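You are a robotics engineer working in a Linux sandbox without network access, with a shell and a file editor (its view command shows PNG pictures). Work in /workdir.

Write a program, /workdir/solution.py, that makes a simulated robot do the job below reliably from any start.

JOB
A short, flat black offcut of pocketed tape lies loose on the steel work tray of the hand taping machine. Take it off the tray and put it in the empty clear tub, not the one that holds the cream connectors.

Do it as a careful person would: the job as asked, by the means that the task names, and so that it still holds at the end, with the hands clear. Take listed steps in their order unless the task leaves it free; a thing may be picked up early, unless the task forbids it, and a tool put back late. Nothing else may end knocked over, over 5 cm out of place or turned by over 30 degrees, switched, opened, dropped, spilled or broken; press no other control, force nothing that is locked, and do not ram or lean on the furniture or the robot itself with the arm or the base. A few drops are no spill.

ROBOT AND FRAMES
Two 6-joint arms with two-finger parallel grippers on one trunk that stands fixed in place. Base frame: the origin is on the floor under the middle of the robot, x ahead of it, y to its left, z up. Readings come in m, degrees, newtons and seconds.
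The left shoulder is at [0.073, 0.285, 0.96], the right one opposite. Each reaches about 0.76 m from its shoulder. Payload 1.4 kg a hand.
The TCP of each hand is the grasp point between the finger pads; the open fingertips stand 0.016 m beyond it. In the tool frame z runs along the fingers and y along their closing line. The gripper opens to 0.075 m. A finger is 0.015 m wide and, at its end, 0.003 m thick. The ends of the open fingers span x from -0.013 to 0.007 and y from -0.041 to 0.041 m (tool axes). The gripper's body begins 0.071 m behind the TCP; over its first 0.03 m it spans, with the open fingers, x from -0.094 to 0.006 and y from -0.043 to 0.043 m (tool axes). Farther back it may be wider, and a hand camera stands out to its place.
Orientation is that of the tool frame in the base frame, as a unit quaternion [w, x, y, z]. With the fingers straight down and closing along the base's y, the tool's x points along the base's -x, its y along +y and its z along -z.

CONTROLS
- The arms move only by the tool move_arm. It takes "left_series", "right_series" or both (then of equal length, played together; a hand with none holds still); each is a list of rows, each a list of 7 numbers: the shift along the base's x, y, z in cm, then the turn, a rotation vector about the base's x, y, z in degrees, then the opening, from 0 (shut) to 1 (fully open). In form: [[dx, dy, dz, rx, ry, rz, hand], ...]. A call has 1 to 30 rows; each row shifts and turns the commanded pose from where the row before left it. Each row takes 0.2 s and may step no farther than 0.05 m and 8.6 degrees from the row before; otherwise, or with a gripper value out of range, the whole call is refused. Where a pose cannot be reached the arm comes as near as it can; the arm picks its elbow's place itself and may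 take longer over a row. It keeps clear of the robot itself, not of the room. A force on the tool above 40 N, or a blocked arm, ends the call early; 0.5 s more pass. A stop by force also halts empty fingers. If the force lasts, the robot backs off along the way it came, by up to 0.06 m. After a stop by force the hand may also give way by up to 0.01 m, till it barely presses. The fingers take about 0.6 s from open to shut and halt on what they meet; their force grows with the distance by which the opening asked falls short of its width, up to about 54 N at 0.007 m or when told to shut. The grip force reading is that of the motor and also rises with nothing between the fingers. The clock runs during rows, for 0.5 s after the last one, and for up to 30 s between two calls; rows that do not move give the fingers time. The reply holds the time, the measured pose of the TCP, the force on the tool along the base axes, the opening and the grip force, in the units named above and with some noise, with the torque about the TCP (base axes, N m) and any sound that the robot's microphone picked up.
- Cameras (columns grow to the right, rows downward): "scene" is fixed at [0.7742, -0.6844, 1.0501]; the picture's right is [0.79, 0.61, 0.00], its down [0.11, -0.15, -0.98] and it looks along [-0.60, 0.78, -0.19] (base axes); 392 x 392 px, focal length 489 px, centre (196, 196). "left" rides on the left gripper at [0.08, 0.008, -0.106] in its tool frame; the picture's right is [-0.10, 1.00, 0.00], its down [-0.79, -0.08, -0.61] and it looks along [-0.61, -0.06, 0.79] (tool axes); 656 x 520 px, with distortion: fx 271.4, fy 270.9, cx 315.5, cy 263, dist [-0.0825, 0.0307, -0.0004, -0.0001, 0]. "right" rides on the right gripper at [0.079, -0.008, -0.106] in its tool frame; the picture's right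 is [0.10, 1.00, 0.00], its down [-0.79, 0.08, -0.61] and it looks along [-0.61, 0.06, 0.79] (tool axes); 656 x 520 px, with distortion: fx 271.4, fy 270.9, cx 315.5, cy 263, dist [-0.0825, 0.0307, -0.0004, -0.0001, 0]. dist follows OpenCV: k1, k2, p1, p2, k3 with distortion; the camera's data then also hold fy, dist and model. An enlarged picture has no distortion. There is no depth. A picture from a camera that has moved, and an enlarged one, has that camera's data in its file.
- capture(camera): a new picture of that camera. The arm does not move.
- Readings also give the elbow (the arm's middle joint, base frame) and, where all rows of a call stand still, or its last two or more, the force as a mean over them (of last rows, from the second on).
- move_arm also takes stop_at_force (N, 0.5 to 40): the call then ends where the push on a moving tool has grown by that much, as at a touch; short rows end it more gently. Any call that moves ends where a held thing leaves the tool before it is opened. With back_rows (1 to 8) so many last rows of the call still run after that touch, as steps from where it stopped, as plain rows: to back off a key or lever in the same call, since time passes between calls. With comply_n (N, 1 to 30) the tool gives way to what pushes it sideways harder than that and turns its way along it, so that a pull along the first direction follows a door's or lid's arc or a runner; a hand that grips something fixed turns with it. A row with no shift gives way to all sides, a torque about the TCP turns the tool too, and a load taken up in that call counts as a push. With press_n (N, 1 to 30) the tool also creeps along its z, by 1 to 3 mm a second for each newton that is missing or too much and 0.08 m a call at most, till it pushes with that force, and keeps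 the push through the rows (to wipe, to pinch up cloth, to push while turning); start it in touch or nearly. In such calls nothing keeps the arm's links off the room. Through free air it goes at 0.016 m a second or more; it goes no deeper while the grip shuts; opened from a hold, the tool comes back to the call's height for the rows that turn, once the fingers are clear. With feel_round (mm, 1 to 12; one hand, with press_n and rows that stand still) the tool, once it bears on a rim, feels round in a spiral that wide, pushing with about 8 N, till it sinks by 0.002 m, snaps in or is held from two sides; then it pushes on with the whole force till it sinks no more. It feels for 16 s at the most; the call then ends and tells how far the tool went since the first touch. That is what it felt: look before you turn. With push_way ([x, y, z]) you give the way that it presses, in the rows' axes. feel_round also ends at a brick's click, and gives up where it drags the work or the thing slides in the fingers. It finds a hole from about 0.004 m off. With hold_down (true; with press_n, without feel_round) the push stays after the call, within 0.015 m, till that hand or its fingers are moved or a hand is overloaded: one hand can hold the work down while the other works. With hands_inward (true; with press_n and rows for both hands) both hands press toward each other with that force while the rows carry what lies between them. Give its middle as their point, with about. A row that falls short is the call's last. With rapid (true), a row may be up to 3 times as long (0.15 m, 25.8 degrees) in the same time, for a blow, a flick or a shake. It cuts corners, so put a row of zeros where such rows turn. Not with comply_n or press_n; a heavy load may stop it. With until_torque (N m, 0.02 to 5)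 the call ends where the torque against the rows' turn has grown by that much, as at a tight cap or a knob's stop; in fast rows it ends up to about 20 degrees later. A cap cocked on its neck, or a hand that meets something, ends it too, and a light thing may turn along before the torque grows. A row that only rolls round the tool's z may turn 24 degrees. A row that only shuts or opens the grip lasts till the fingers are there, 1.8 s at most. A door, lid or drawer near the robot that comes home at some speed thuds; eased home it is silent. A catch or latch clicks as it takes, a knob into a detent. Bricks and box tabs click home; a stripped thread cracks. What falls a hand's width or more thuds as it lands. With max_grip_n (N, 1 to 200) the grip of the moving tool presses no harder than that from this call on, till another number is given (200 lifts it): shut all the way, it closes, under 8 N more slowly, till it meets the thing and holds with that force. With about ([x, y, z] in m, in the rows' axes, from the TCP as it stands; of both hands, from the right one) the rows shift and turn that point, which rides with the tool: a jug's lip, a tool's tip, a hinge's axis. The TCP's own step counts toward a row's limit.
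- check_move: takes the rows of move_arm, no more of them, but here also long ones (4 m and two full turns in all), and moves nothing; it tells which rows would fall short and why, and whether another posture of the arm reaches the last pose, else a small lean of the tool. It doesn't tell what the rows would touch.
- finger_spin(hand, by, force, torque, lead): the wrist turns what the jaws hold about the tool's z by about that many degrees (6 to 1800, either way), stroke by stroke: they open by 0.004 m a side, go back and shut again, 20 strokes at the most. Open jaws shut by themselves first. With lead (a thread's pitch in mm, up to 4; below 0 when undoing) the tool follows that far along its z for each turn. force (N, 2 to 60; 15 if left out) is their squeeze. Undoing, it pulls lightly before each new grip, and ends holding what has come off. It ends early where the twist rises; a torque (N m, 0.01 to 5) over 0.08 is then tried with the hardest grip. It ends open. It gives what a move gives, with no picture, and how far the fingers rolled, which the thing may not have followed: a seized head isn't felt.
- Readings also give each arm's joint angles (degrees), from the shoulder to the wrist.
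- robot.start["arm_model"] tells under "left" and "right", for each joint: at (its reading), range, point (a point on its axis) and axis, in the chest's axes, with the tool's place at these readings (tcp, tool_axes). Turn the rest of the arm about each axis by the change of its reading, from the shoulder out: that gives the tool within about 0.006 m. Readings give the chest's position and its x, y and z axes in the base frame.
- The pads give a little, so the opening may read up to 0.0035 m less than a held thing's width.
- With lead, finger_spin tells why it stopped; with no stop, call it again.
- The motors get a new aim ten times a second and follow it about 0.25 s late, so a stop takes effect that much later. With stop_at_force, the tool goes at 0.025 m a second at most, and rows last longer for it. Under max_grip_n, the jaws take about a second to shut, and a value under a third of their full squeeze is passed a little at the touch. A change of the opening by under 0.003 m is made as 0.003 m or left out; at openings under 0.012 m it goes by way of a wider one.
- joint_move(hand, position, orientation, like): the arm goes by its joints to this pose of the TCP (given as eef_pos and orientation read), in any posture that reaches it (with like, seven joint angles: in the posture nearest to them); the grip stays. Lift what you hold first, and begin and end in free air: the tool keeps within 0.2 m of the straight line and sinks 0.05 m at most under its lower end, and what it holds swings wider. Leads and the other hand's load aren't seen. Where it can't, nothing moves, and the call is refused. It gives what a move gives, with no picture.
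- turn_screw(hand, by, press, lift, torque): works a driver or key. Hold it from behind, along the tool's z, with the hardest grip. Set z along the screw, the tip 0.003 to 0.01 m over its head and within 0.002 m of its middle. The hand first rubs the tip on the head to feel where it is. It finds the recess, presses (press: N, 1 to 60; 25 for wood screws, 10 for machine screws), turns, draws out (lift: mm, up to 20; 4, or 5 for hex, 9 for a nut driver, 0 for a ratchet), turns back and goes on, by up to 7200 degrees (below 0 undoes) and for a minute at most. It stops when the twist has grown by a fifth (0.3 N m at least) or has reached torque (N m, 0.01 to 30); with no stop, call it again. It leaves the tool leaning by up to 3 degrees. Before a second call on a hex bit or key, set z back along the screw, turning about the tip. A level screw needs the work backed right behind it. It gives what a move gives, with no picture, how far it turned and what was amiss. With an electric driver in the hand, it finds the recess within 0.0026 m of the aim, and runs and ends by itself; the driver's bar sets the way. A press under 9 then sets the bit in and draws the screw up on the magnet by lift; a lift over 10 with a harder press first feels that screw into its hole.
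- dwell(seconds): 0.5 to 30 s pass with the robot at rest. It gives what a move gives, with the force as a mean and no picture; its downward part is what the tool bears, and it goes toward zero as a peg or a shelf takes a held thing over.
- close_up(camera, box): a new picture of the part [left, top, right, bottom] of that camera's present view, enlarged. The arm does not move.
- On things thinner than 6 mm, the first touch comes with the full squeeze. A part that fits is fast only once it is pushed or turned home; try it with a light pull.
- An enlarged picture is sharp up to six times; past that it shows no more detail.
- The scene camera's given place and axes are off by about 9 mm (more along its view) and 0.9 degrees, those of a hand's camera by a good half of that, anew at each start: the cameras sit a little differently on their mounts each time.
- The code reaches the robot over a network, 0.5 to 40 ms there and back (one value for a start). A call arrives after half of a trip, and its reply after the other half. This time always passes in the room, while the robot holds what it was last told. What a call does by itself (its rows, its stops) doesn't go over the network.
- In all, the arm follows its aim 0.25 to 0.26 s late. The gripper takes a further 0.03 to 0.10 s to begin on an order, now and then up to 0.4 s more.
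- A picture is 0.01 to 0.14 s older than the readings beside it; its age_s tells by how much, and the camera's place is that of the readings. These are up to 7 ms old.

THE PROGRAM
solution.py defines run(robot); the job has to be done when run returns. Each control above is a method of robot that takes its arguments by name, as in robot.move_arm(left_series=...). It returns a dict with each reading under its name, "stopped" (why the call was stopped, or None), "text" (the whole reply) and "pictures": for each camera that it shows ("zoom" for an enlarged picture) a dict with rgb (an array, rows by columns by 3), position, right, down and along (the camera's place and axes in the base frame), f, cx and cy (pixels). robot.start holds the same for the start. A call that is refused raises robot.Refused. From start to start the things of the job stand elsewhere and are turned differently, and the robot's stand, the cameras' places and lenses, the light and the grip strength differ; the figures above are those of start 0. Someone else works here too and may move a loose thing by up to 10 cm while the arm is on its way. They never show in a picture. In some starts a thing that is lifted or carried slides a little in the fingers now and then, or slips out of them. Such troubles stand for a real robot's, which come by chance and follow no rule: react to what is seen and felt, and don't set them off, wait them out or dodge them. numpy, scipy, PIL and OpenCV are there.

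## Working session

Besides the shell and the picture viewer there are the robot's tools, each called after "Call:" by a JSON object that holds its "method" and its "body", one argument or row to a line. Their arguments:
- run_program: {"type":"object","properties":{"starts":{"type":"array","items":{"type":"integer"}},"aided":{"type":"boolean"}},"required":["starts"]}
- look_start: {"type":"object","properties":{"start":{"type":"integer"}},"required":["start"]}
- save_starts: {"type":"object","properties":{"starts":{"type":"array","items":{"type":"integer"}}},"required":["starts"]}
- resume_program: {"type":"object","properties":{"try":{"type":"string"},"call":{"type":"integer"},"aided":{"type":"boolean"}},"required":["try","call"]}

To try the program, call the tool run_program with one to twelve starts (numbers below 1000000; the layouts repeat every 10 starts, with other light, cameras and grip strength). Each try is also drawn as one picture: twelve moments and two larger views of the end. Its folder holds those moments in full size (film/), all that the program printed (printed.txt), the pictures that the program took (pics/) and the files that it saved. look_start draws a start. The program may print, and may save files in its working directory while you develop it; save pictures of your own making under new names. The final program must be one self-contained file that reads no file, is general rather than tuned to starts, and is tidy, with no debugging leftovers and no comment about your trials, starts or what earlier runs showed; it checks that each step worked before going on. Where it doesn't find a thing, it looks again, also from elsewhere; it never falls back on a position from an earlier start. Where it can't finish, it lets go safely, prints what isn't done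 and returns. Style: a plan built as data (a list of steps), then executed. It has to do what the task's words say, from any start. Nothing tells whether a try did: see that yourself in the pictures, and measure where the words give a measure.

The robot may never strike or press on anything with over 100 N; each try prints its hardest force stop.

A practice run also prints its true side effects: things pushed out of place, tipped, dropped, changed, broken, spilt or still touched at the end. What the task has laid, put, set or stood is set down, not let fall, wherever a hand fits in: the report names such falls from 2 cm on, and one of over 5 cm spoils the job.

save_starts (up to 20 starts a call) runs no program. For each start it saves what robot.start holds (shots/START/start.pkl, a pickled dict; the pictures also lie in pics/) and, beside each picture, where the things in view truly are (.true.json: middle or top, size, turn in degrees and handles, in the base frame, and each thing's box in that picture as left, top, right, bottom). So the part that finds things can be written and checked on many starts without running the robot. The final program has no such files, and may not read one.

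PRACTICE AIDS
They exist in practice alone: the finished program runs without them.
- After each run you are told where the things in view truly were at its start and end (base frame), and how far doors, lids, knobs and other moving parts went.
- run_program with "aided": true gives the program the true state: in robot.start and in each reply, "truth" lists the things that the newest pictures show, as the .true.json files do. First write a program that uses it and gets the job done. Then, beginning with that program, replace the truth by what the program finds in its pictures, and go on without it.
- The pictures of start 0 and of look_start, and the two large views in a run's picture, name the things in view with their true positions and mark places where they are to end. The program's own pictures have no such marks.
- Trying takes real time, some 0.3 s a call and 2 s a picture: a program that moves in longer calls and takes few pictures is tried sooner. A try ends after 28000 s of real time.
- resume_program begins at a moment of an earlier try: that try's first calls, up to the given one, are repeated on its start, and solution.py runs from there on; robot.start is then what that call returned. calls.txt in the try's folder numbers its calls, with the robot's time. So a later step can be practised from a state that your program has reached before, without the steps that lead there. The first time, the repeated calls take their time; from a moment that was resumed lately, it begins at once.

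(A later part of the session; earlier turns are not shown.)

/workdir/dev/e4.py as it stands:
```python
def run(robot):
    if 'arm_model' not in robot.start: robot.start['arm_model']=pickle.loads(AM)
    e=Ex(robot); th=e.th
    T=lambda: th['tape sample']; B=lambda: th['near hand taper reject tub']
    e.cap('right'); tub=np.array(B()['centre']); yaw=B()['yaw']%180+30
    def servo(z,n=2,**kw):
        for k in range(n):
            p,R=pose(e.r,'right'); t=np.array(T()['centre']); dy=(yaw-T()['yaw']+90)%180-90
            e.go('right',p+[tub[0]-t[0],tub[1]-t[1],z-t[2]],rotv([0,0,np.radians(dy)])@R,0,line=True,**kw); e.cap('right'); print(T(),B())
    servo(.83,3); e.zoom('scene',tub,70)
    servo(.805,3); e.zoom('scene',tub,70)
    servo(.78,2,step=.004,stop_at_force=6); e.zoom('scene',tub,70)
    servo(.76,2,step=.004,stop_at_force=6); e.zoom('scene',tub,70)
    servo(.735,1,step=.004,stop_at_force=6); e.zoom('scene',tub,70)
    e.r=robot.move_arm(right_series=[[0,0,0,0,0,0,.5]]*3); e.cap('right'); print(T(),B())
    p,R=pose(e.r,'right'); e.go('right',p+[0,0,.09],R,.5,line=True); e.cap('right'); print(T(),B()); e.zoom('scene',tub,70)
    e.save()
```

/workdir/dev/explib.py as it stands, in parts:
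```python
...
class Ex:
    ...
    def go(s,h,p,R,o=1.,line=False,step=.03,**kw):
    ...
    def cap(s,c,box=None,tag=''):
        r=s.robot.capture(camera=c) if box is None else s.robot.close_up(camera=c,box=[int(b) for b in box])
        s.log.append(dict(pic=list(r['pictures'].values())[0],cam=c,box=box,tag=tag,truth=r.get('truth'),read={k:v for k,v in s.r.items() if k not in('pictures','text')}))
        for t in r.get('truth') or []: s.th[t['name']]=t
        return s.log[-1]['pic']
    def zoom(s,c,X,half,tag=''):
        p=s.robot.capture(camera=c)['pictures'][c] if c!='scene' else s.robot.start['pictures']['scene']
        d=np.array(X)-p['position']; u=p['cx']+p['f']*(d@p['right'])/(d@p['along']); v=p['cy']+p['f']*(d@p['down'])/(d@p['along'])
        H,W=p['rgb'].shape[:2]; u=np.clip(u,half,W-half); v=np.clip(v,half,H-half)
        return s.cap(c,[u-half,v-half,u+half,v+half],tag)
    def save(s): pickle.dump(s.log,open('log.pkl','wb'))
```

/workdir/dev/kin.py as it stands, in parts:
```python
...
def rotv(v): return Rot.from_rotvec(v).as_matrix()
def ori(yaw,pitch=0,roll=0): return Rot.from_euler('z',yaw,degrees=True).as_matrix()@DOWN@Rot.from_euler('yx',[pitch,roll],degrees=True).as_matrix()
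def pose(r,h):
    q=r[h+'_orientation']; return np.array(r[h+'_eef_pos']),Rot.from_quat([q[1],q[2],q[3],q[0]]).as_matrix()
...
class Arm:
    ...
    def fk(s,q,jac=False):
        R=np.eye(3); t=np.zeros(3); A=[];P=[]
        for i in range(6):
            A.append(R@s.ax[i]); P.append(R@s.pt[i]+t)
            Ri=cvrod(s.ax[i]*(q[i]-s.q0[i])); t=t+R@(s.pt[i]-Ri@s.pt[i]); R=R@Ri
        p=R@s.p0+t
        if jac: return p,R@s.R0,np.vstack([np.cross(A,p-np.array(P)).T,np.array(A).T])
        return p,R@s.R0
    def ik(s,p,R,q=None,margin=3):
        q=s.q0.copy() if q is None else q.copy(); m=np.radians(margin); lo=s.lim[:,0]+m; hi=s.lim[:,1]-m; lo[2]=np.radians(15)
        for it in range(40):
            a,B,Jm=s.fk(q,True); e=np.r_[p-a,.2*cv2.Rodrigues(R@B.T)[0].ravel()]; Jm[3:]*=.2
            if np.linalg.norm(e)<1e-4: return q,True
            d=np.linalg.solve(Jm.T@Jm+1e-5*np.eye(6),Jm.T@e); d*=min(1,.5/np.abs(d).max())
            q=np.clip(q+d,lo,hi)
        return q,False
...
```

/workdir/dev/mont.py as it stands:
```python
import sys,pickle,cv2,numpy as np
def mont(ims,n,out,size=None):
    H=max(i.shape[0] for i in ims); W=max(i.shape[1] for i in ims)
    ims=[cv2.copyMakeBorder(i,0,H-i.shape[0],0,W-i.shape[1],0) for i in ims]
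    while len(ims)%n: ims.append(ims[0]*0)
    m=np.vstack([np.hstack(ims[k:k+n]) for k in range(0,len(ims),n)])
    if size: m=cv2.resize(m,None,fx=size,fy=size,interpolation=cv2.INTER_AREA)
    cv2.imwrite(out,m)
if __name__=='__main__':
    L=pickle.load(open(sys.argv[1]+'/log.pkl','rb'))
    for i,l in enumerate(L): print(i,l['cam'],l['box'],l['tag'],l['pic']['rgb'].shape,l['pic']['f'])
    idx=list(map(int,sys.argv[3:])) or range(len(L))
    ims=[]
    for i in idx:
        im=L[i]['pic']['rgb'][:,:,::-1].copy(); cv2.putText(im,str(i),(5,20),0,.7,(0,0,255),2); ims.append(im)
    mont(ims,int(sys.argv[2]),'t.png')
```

```bash
cd /workdir; python3 - <<'E'
import sys; sys.path.insert(0,'dev')
from kin import *
np.set_printoptions(precision=4,suppress=True)
s=pickle.load(open('shots/7/start.pkl','rb')); A=Arm(s,'right')
L=pickle.load(open('runs/004_start7/log.pkl','rb'))
for l in L:
    r=l['read']; q=np.radians(r['right_joint angles'])[J]; p,R=A.fk(q); a,B=pose(r,'right'); print((p-a)*1000,Rot.from_matrix(B@R.T).as_rotvec(degrees=True))
for z in (.76,.78,.8,.82,.83,.845):
    q1,ok=A.ik(np.array([.5248,-.0494,z]),rotv([0,0,np.radians(2)])@B,q); print(z,np.degrees(q1),ok,A.fk(q1)[0])
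E
```

```text
[ 0.0442 -0.1056  0.3058] [-0.0504 -0.0465  0.0697]
[0.1635 0.1251 0.4079] [-0.0503  0.0534 -0.0839]
[ 0.2564 -0.5875  0.6586] [-0.0531  0.064   0.061 ]
[ 0.2564 -0.5875  0.6586] [-0.0531  0.064   0.061 ]
[ 0.2564 -0.5875  0.6586] [-0.0531  0.064   0.061 ]
[0.0033 0.1    0.1478] [-0.0634 -0.1253  0.0493]
[-0.3251 -0.1368 -0.0819] [-0.0623  0.0138 -0.0273]
[-0.0106 -0.1287  0.2129] [ 0.0006 -0.0333  0.0529]
[-0.0106 -0.1287  0.2129] [ 0.0006 -0.0333  0.0529]
[ 0.1363 -0.1647  0.3995] [ 0.0694 -0.0203 -0.0768]
[ 0.1363 -0.1647  0.3995] [ 0.0694 -0.0203 -0.0768]
[-0.1731  0.0478  0.3435] [ 0.0162 -0.037   0.0154]
0.76 [ 28.5226  79.5009  24.795   76.2814 105.3488  88.5098] True [ 0.5248 -0.0494  0.76  ]
0.78 [ 28.5225  80.9028  17.3979  82.2718 105.3487  88.5092] True [ 0.5248 -0.0494  0.78  ]
0.8 [ 28.5184  83.3911  15.      85.     105.3431  88.4865] False [ 0.5156 -0.0544  0.7687]
0.82 [ 28.5365  67.8851  34.3069  79.1319 105.3612  88.5914] False [ 0.5087 -0.058   0.8206]
0.83 [ 28.5214  76.8688  15.      85.     105.3483  88.5045] False [ 0.5318 -0.0456  0.8265]
0.845 [ 28.5297  69.1711  26.1202  85.     105.3498  88.5593] False [ 0.5122 -0.0562  0.8452]
```

```bash
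cd /workdir; python3 - <<'E'
s=open('dev/explib.py').read()
s=s.replace(" if c!='scene' else s.robot.start['pictures']['scene']","")
open('dev/explib.py','w').write(s)
s=open('dev/e4.py').read()
s=s.replace("    def servo(","    p,R=pose(e.r,'right'); e.go('right',p+[.03,0,0],rotv(np.radians(14)*np.array([.45,-.89,0]))@R,0,line=True); e.cap('right')\n    def servo(")
s=s.replace("print(T(),B())","print(*[(t['centre'],t['yaw'],t['tilt'],t['foot_top_z']) for t in (T(),B())])")
open('dev/e4.py','w').write(s)
E
cat dev/kin.py dev/explib.py > solution.py; python3 -c "
import pickle; print('AM=',pickle.dumps(pickle.load(open('shots/7/start.pkl','rb'))['arm_model']))" >> solution.py; cat dev/e4.py >> solution.py
```

```text
(no output)
```

Call:
{"method": "resume_program", "body": {
  "try": "004_start7",
  "call": 24,
  "aided": true
}}

```text
start 7: the program ran to its end; ended at 46 s after 41 calls; force stops 0; side effects: none; picture: runs/006_start7/film.png
truly, at the start (base frame, m): tape sample middle [0.381, -0.021, 0.739], turned -62.0 degrees; near hand taper reject tub middle [0.525, -0.048, 0.766], turned -93.0 degrees; bent-pin connector middle [0.418, 0.117, 0.747], turned -83.0 degrees; bent-pin connector middle [0.418, 0.155, 0.747], turned -84.0 degrees; connector middle [0.413, 0.196, 0.747], turned -84.0 degrees; connector feed tub middle [0.44, 0.177, 0.758], turned -86.0 degrees; connector middle [0.411, 0.235, 0.747], turned -77.0 degrees; bent-pin connector middle [0.469, 0.12, 0.747], turned -95.0 degrees; bent-pin connector middle [0.466, 0.159, 0.747], turned -91.0 degrees; near hand taper feed button middle [0.198, -0.09, 0.718], slid to -0.0 (shut 0.0, open 0.004); connector middle [0.462, 0.2, 0.747], turned -86.0 degrees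; connector middle [0.461, 0.238, 0.747], turned -77.0 degrees
truly, at the end (base frame, m): tape sample middle [0.529, -0.045, 0.778], turned -63.0 degrees; near hand taper reject tub middle [0.529, -0.045, 0.766], turned -93.0 degrees; bent-pin connector middle [0.469, 0.12, 0.747], turned -95.0 degrees; bent-pin connector middle [0.418, 0.117, 0.747], turned -83.0 degrees; bent-pin connector middle [0.466, 0.159, 0.747], turned -91.0 degrees; bent-pin connector middle [0.418, 0.155, 0.747], turned -84.0 degrees; connector feed tub middle [0.44, 0.177, 0.758], turned -86.0 degrees; connector middle [0.462, 0.2, 0.747], turned -86.0 degrees; connector middle [0.413, 0.196, 0.747], turned -84.0 degrees; connector middle [0.411, 0.235, 0.747], turned -77.0 degrees; connector middle [0.461, 0.238, 0.747], turned -77.0 degrees; near hand taper feed button middle [0.198, -0.09, 0.718], slid to -0.0 (shut 0.0, open 0.004); near hand taper sealing head middle [0.28, 0.58, 0.774], slid to -0.0 (shut 0.0, open 0.011); near hand taper power switch middle [0.467, 0.58, 0.915], turned to 25.0 degrees (shut -25.0, open 25.0); near hand taper heat dial middle [0.469, 0.57, 0.825], turned to 140.0 degrees (shut 0.0, open 210.0)
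truly, parts that move: near hand taper feed button slides from 0 (shut) to 4 (open) mm: -0 at the start, -0 to -0 on the way, -0 at the end; near hand taper sealing head slides from 0 (shut) to 11 (open) mm: -0 at the start, -0 to -0 on the way, -0 at the end; near hand taper power switch turns from -25 (shut) to 25 (open) degrees: 25 at the start, 25 to 25 on the way, 25 at the end; near hand taper heat dial turns from 0 (shut) to 210 (open) degrees: 140 at the start, 140 to 140 on the way, 140 at the end
, 0, [0.736, 0.796])
right t 37.6 pos [ 0.5222 -0.0458  0.8116] err [ 0.3  2.5 18.1] [0. 0. 0.] stopped in row 5 (right hand): the force on the tool changed by as much as was asked; the commanded pose now lies on the row's line, as far along as the tool got [5.4, 3.2, 0.0] [28.9, 51.2, 0.0, 70.0, 44.3, 105.2, 89.0] 0.0232 24.8
([0.526, -0.046, 0.798], -63.0, 14, [0.792, 0.803]) ([0.526, -0.048, 0.766], -93.0, 0, [0.736, 0.796])
right t 38.5 pos [ 0.5208 -0.0472  0.8091] err [-0.4  0.6 15.5] [-0.1351  0.2127 -0.036 ] stopped in row 2 (right hand): the force on the tool changed by as much as was asked; the commanded pose now lies on the row's line, as far along as the tool got [0.1, 0.2, -1.5] [28.9, 51.2, 0.0, 70.5, 44.0, 105.2, 89.0] 0.0232 25.1
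([0.524, -0.047, 0.795], -63.0, 13, [0.789, 0.801]) ([0.525, -0.048, 0.766], -93.0, 0, [0.736, 0.796])
right t 39.5 pos [ 0.5214 -0.0482  0.8093] err [-0.4  0.  35.2] [-0.0966  0.0581 -0.0202] stopped in row 2 (right hand): the force on the tool changed by as much as was asked; the commanded pose now lies on the row's line, as far along as the tool got [1.5, 1.9, -0.5] [28.8, 51.2, 0.0, 70.4, 44.1, 105.2, 88.9] 0.0232 24.6
([0.524, -0.047, 0.795], -63.0, 13, [0.789, 0.801]) ([0.525, -0.048, 0.766], -93.0, 0, [0.736, 0.796])
right t 41.9 pos [ 0.5253 -0.0458  0.7923] err [ 2.9  3.4 18. ] [ 0.5691 -0.8874 -0.0684] stopped in row 9 (right hand): the force on the tool changed by as much as was asked; the commanded pose now lies on the row's line, as far along as the tool got [-0.6, 0.3, 0.0] [28.8, 52.9, 0.0, 71.7, 40.1, 105.2, 89.0] 0.0232 24.8
([0.528, -0.045, 0.778], -63.0, 14, [0.772, 0.784]) ([0.528, -0.045, 0.766], -93.0, 0, [0.736, 0.796])
right t 43.3 pos [ 0.5255 -0.0454  0.7921] err [ 3.2  3.4 42.8] [0. 0. 0.] stopped in row 4 (right hand): the force on the tool changed by as much as was asked; the commanded pose now lies on the row's line, as far along as the tool got [-7.3, -4.7, 0.0] [28.8, 52.9, 0.0, 71.7, 40.0, 105.2, 89.0] 0.0232 24.6
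([0.529, -0.045, 0.779], -63.0, 15, [0.773, 0.785]) ([0.529, -0.045, 0.766], -93.0, 0, [0.736, 0.796])
([0.529, -0.045, 0.778], -63.0, 15, [0.772, 0.784]) ([0.529, -0.045, 0.766], -93.0, 0, [0.736, 0.796])
right t 46.3 pos [ 0.5233 -0.0469  0.8725] err [-2.7 -0.9 -9.8] [-0.531   0.9788  0.1697] None [-1.8, -0.8, -2.2] [28.8, 48.3, 0.0, 61.0, 56.5, 105.2, 89.0] 0.0372 0.0
([0.529, -0.045, 0.778], -63.0, 15, [0.772, 0.784]) ([0.529, -0.045, 0.766], -93.0, 0, [0.736, 0.796])
```

```bash
cd /workdir; cut -c1-250 runs/006_start7/printed.txt | head -24; python3 dev/mont.py runs/006_start7 3 4 5 8 9 12 15 16 17 20 | wc -l
```

```text
right t 28.5 pos [ 0.4098 -0.0215  0.8452] err [1.  3.9 3.2] [ 0.5358  0.2592 -0.1368] None [1.6, 3.4, -0.6] [39.6, 33.0, 0.0, 93.1, 44.3, 107.3, 102.2] 0.0232 24.2
right t 30.2 pos [ 0.5249 -0.0509  0.8505] err [ 2.1 -0.4  6.3] [ 0.3646 -1.5007 -0.1934] None [-6.1, -3.4, -0.9] [28.3, 48.4, 0.0, 66.0, 50.7, 105.2, 88.6] 0.0232 24.9
([0.528, -0.05, 0.837], -63.0, 14, [0.831, 0.843]) ([0.525, -0.048, 0.766], -93.0, 0, [0.736, 0.796])
right t 31.4 pos [ 0.5252 -0.0489  0.8482] err [3.3 0.  4.7] [ 0.127  -0.3567  0.3029] None [1.0, 0.1, 1.3] [28.5, 48.5, 0.0, 66.5, 49.7, 105.2, 88.6] 0.0232 25.0
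([0.529, -0.05, 0.835], -63.0, 14, [0.829, 0.841]) ([0.525, -0.048, 0.766], -93.0, 0, [0.736, 0.796])
right t 32.5 pos [ 0.5203 -0.0479  0.8404] err [-0.9 -1.  -2.8] [-0.1989  0.3828  0.1028] None [1.6, 0.5, 0.6] [28.8, 48.5, 0.0, 68.3, 48.6, 105.2, 88.8] 0.0232 25.1
([0.524, -0.049, 0.827], -63.0, 14, [0.821, 0.833]) ([0.525, -0.048, 0.766], -93.0, 0, [0.736, 0.796])
right t 33.8 pos [ 0.5204 -0.046   0.8203] err [-0.9  0.9  1.9] [ 0.0966 -0.058   0.0204] None [0.2, -0.3, 1.1] [29.0, 49.9, 0.0, 70.4, 45.0, 105.2, 89.0] 0.0232 24.8
([0.524, -0.047, 0.807], -63.0, 14, [0.801, 0.813]) ([0.525, -0.048, 0.766], -93.0, 0, [0.736, 0.796])
right t 34.9 pos [ 0.5208 -0.0467  0.8174] err [-0.6  0.3 -0.9] [-0.0182  0.1593 -0.1121] None [-0.8, -0.6, 2.0] [28.9, 50.3, 0.0, 70.4, 44.7, 105.2, 89.0] 0.0232 24.4
([0.524, -0.047, 0.804], -63.0, 14, [0.798, 0.81]) ([0.525, -0.048, 0.766], -93.0, 0, [0.736, 0.796])
right t 36.1 pos [ 0.5209 -0.0473  0.8165] err [-0.9  0.4 -1.9] [-0.0965  0.0581 -0.0203] None [-3.6, -1.6, 0.8] [28.9, 50.4, 0.0, 70.3, 44.7, 105.2, 89.0] 0.0232 25.0
([0.524, -0.047, 0.803], -63.0, 14, [0.797, 0.809]) ([0.525, -0.048, 0.766], -93.0, 0, [0.736, 0.796])
right t 37.6 pos [ 0.5222 -0.0458  0.8116] err [ 0.3  2.5 18.1] [0. 0. 0.] stopped in row 5 (right hand): the force on the tool changed by as much as was asked; the commanded pose now lies on the row's line, as far along as the tool got [5.4, 3.2, 0.
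([0.526, -0.046, 0.798], -63.0, 14, [0.792, 0.803]) ([0.526, -0.048, 0.766], -93.0, 0, [0.736, 0.796])
right t 38.5 pos [ 0.5208 -0.0472  0.8091] err [-0.4  0.6 15.5] [-0.1351  0.2127 -0.036 ] stopped in row 2 (right hand): the force on the tool changed by as much as was asked; the commanded pose now lies on the row's line, as far along as the tool go
([0.524, -0.047, 0.795], -63.0, 13, [0.789, 0.801]) ([0.525, -0.048, 0.766], -93.0, 0, [0.736, 0.796])
right t 39.5 pos [ 0.5214 -0.0482  0.8093] err [-0.4  0.  35.2] [-0.0966  0.0581 -0.0202] stopped in row 2 (right hand): the force on the tool changed by as much as was asked; the commanded pose now lies on the row's line, as far along as the tool go
([0.524, -0.047, 0.795], -63.0, 13, [0.789, 0.801]) ([0.525, -0.048, 0.766], -93.0, 0, [0.736, 0.796])
right t 41.9 pos [ 0.5253 -0.0458  0.7923] err [ 2.9  3.4 18. ] [ 0.5691 -0.8874 -0.0684] stopped in row 9 (right hand): the force on the tool changed by as much as was asked; the commanded pose now lies on the row's line, as far along as the tool go
([0.528, -0.045, 0.778], -63.0, 14, [0.772, 0.784]) ([0.528, -0.045, 0.766], -93.0, 0, [0.736, 0.796])
right t 43.3 pos [ 0.5255 -0.0454  0.7921] err [ 3.2  3.4 42.8] [0. 0. 0.] stopped in row 4 (right hand): the force on the tool changed by as much as was asked; the commanded pose now lies on the row's line, as far along as the tool got [-7.3, -4.7, 
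([0.529, -0.045, 0.779], -63.0, 15, [0.773, 0.785]) ([0.529, -0.045, 0.766], -93.0, 0, [0.736, 0.796])
([0.529, -0.045, 0.778], -63.0, 15, [0.772, 0.784]) ([0.529, -0.045, 0.766], -93.0, 0, [0.736, 0.796])
21
```

View /workdir/t.png

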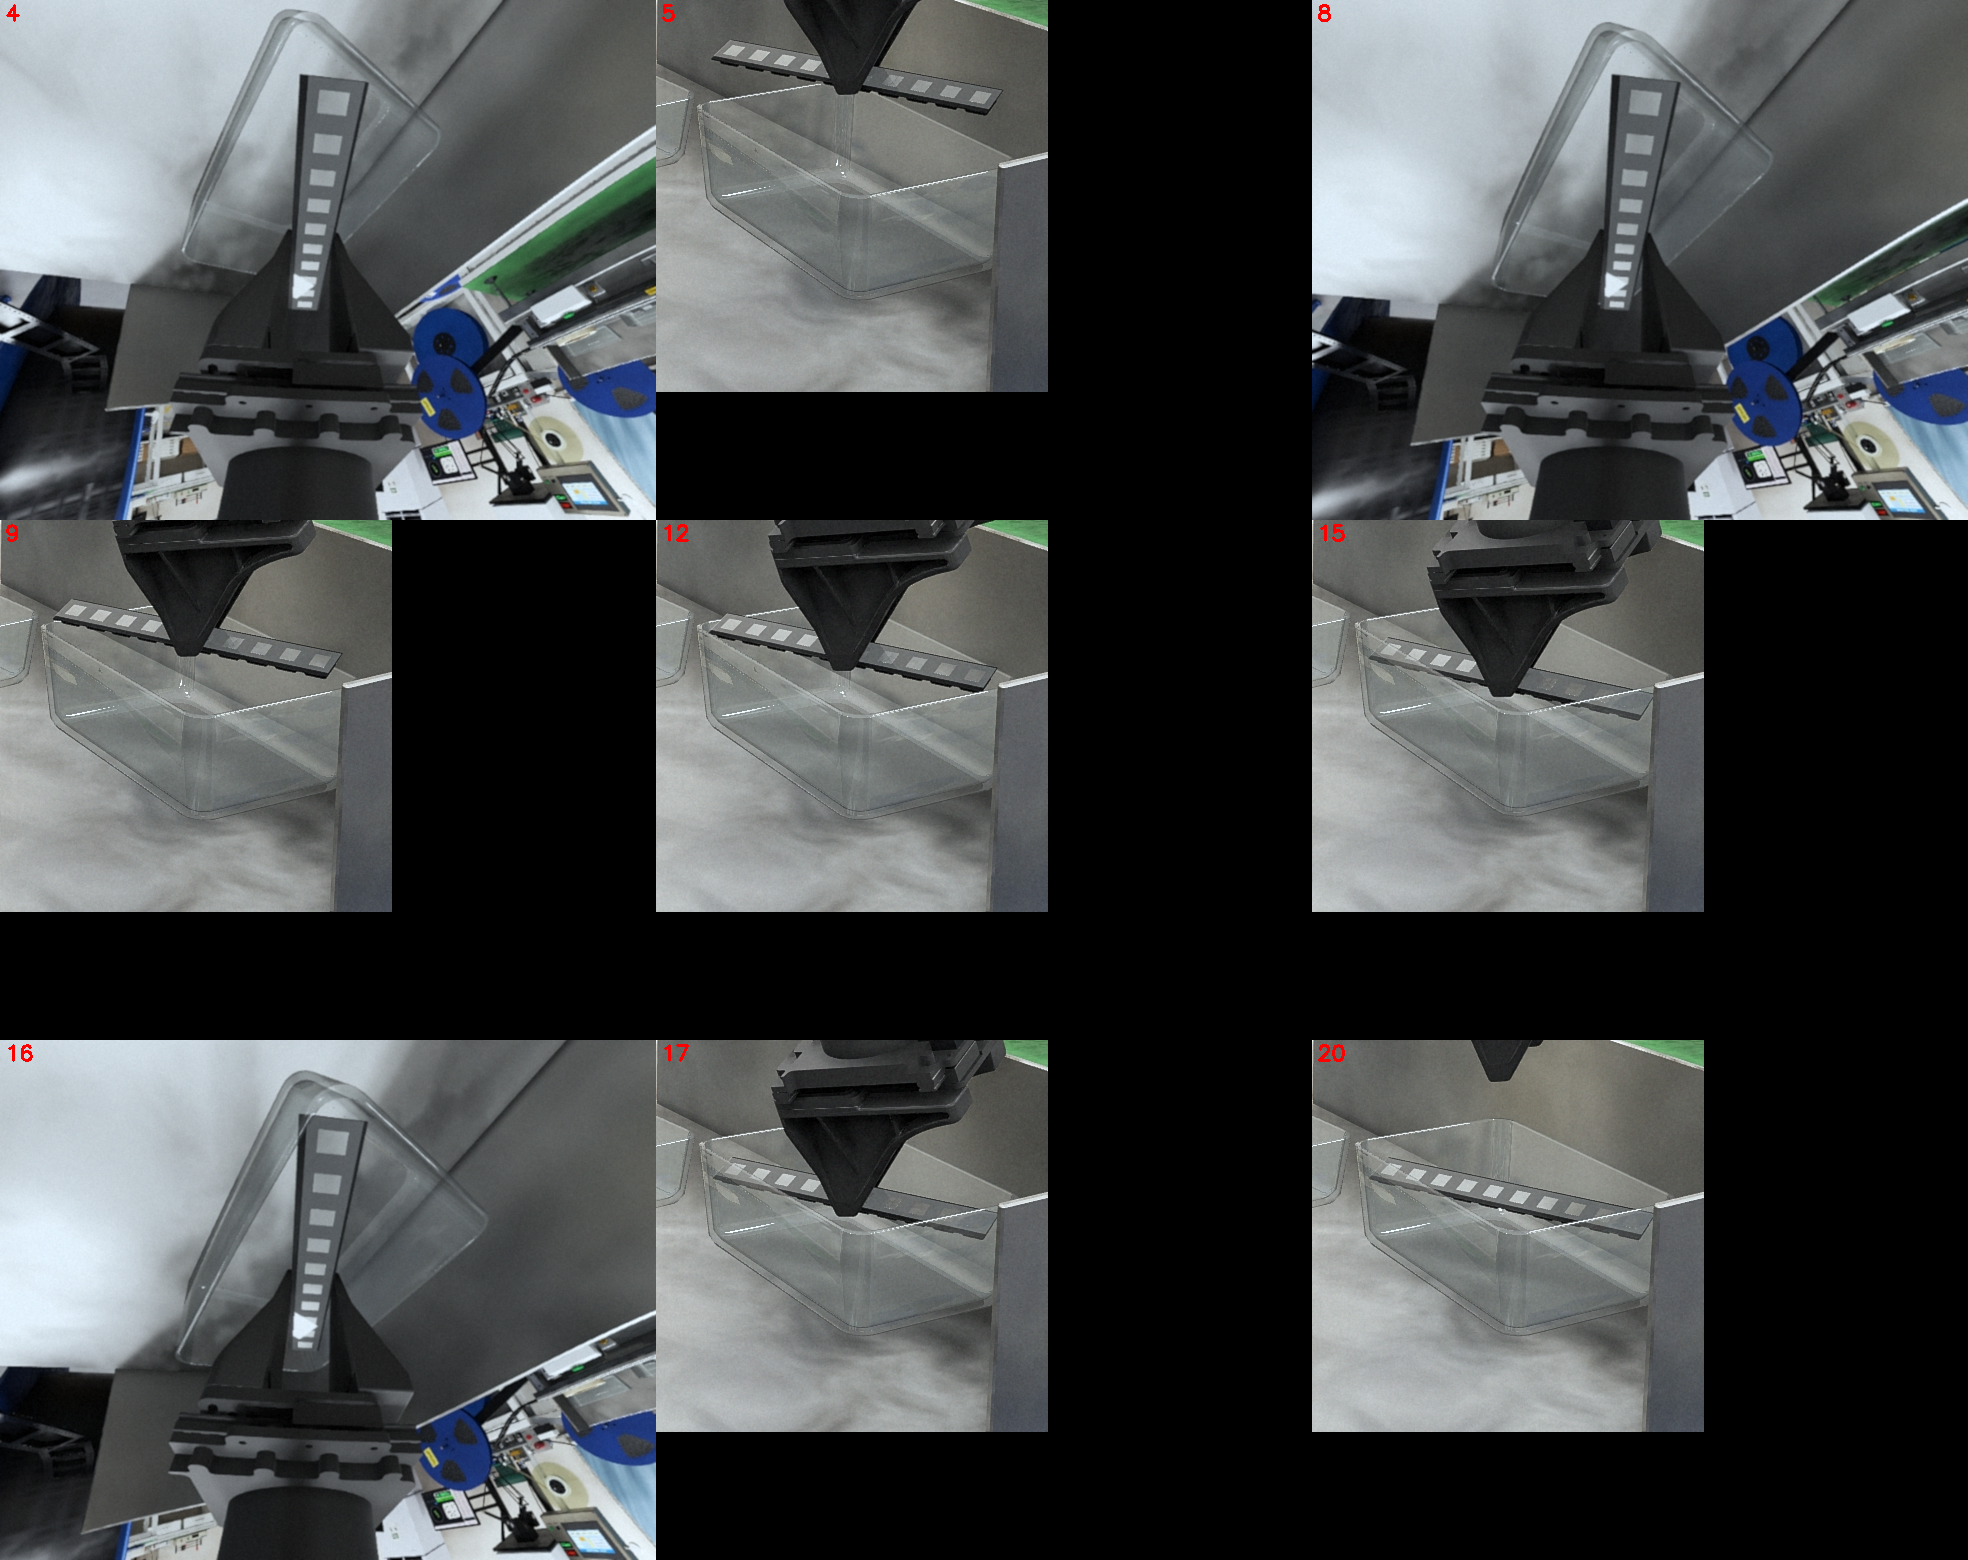

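```bash
cd /workdir; cat > dev/e5.py <<'E'
def run(robot):
    e=Ex(robot); th=e.th
    T=lambda: th['tape sample']; B=lambda: th['near hand taper reject tub']
    tape=np.array(T()['centre']); tub=np.array(B()['centre']); ty=T()['yaw']%180
    e.go('left',[.22,.25,1.0],ori(0))
    def lean(p,deg):
        d=np.array(p[:2])-[.06,-.3]; d/=np.linalg.norm(d); return rotv(np.radians(deg)*np.array([d[1],-d[0],0]))
    def view(p,yaw,pitch=0,o=1):
        for l in range(0,45,3):
            R=lean(p,l)@ori(yaw,pitch)
            if e.A['right'].ik(np.array(p),R,np.radians([30,40,70,60,90,30-yaw]))[1]: break
        e.go('right',p,R,o)
    e.cap('right',[150,0,656,400])
    view([tub[0]-.12,tub[1],.95],0); e.cap('right'); e.cap('right',[160,60,500,330])
    view([tub[0]-.08,tub[1]-.04,.93],-80); e.cap('right'); e.cap('right',[220,0,580,286])
    view([tape[0],tape[1],.84],ty-180,-5,.6); e.cap('right'); e.cap('right',[160,30,480,284])
    view([tape[0],tape[1],.79],ty-180,-5,.6); e.cap('right'); e.cap('right',[160,30,480,284])
    view([tape[0],tape[1],.88],ty-180,-5,.6)
    view([tub[0]-.02,tub[1]-.03,.89],-70,-5); e.cap('right'); e.cap('right',[140,0,500,286])
    view([tub[0],tub[1],.85],B()['yaw']%180-150,-25,.32); e.cap('right'); e.cap('right',[140,0,500,286])
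    view([tub[0]-.05,tub[1],.93],-30); e.cap('right')
    view([tub[0]-.10,tub[1]+.03,.93],70); e.cap('right'); e.cap('right',[60,0,420,286])
    e.save()
E
cat dev/kin.py dev/explib.py dev/e5.py > solution.py
```

```text
(no output)
```

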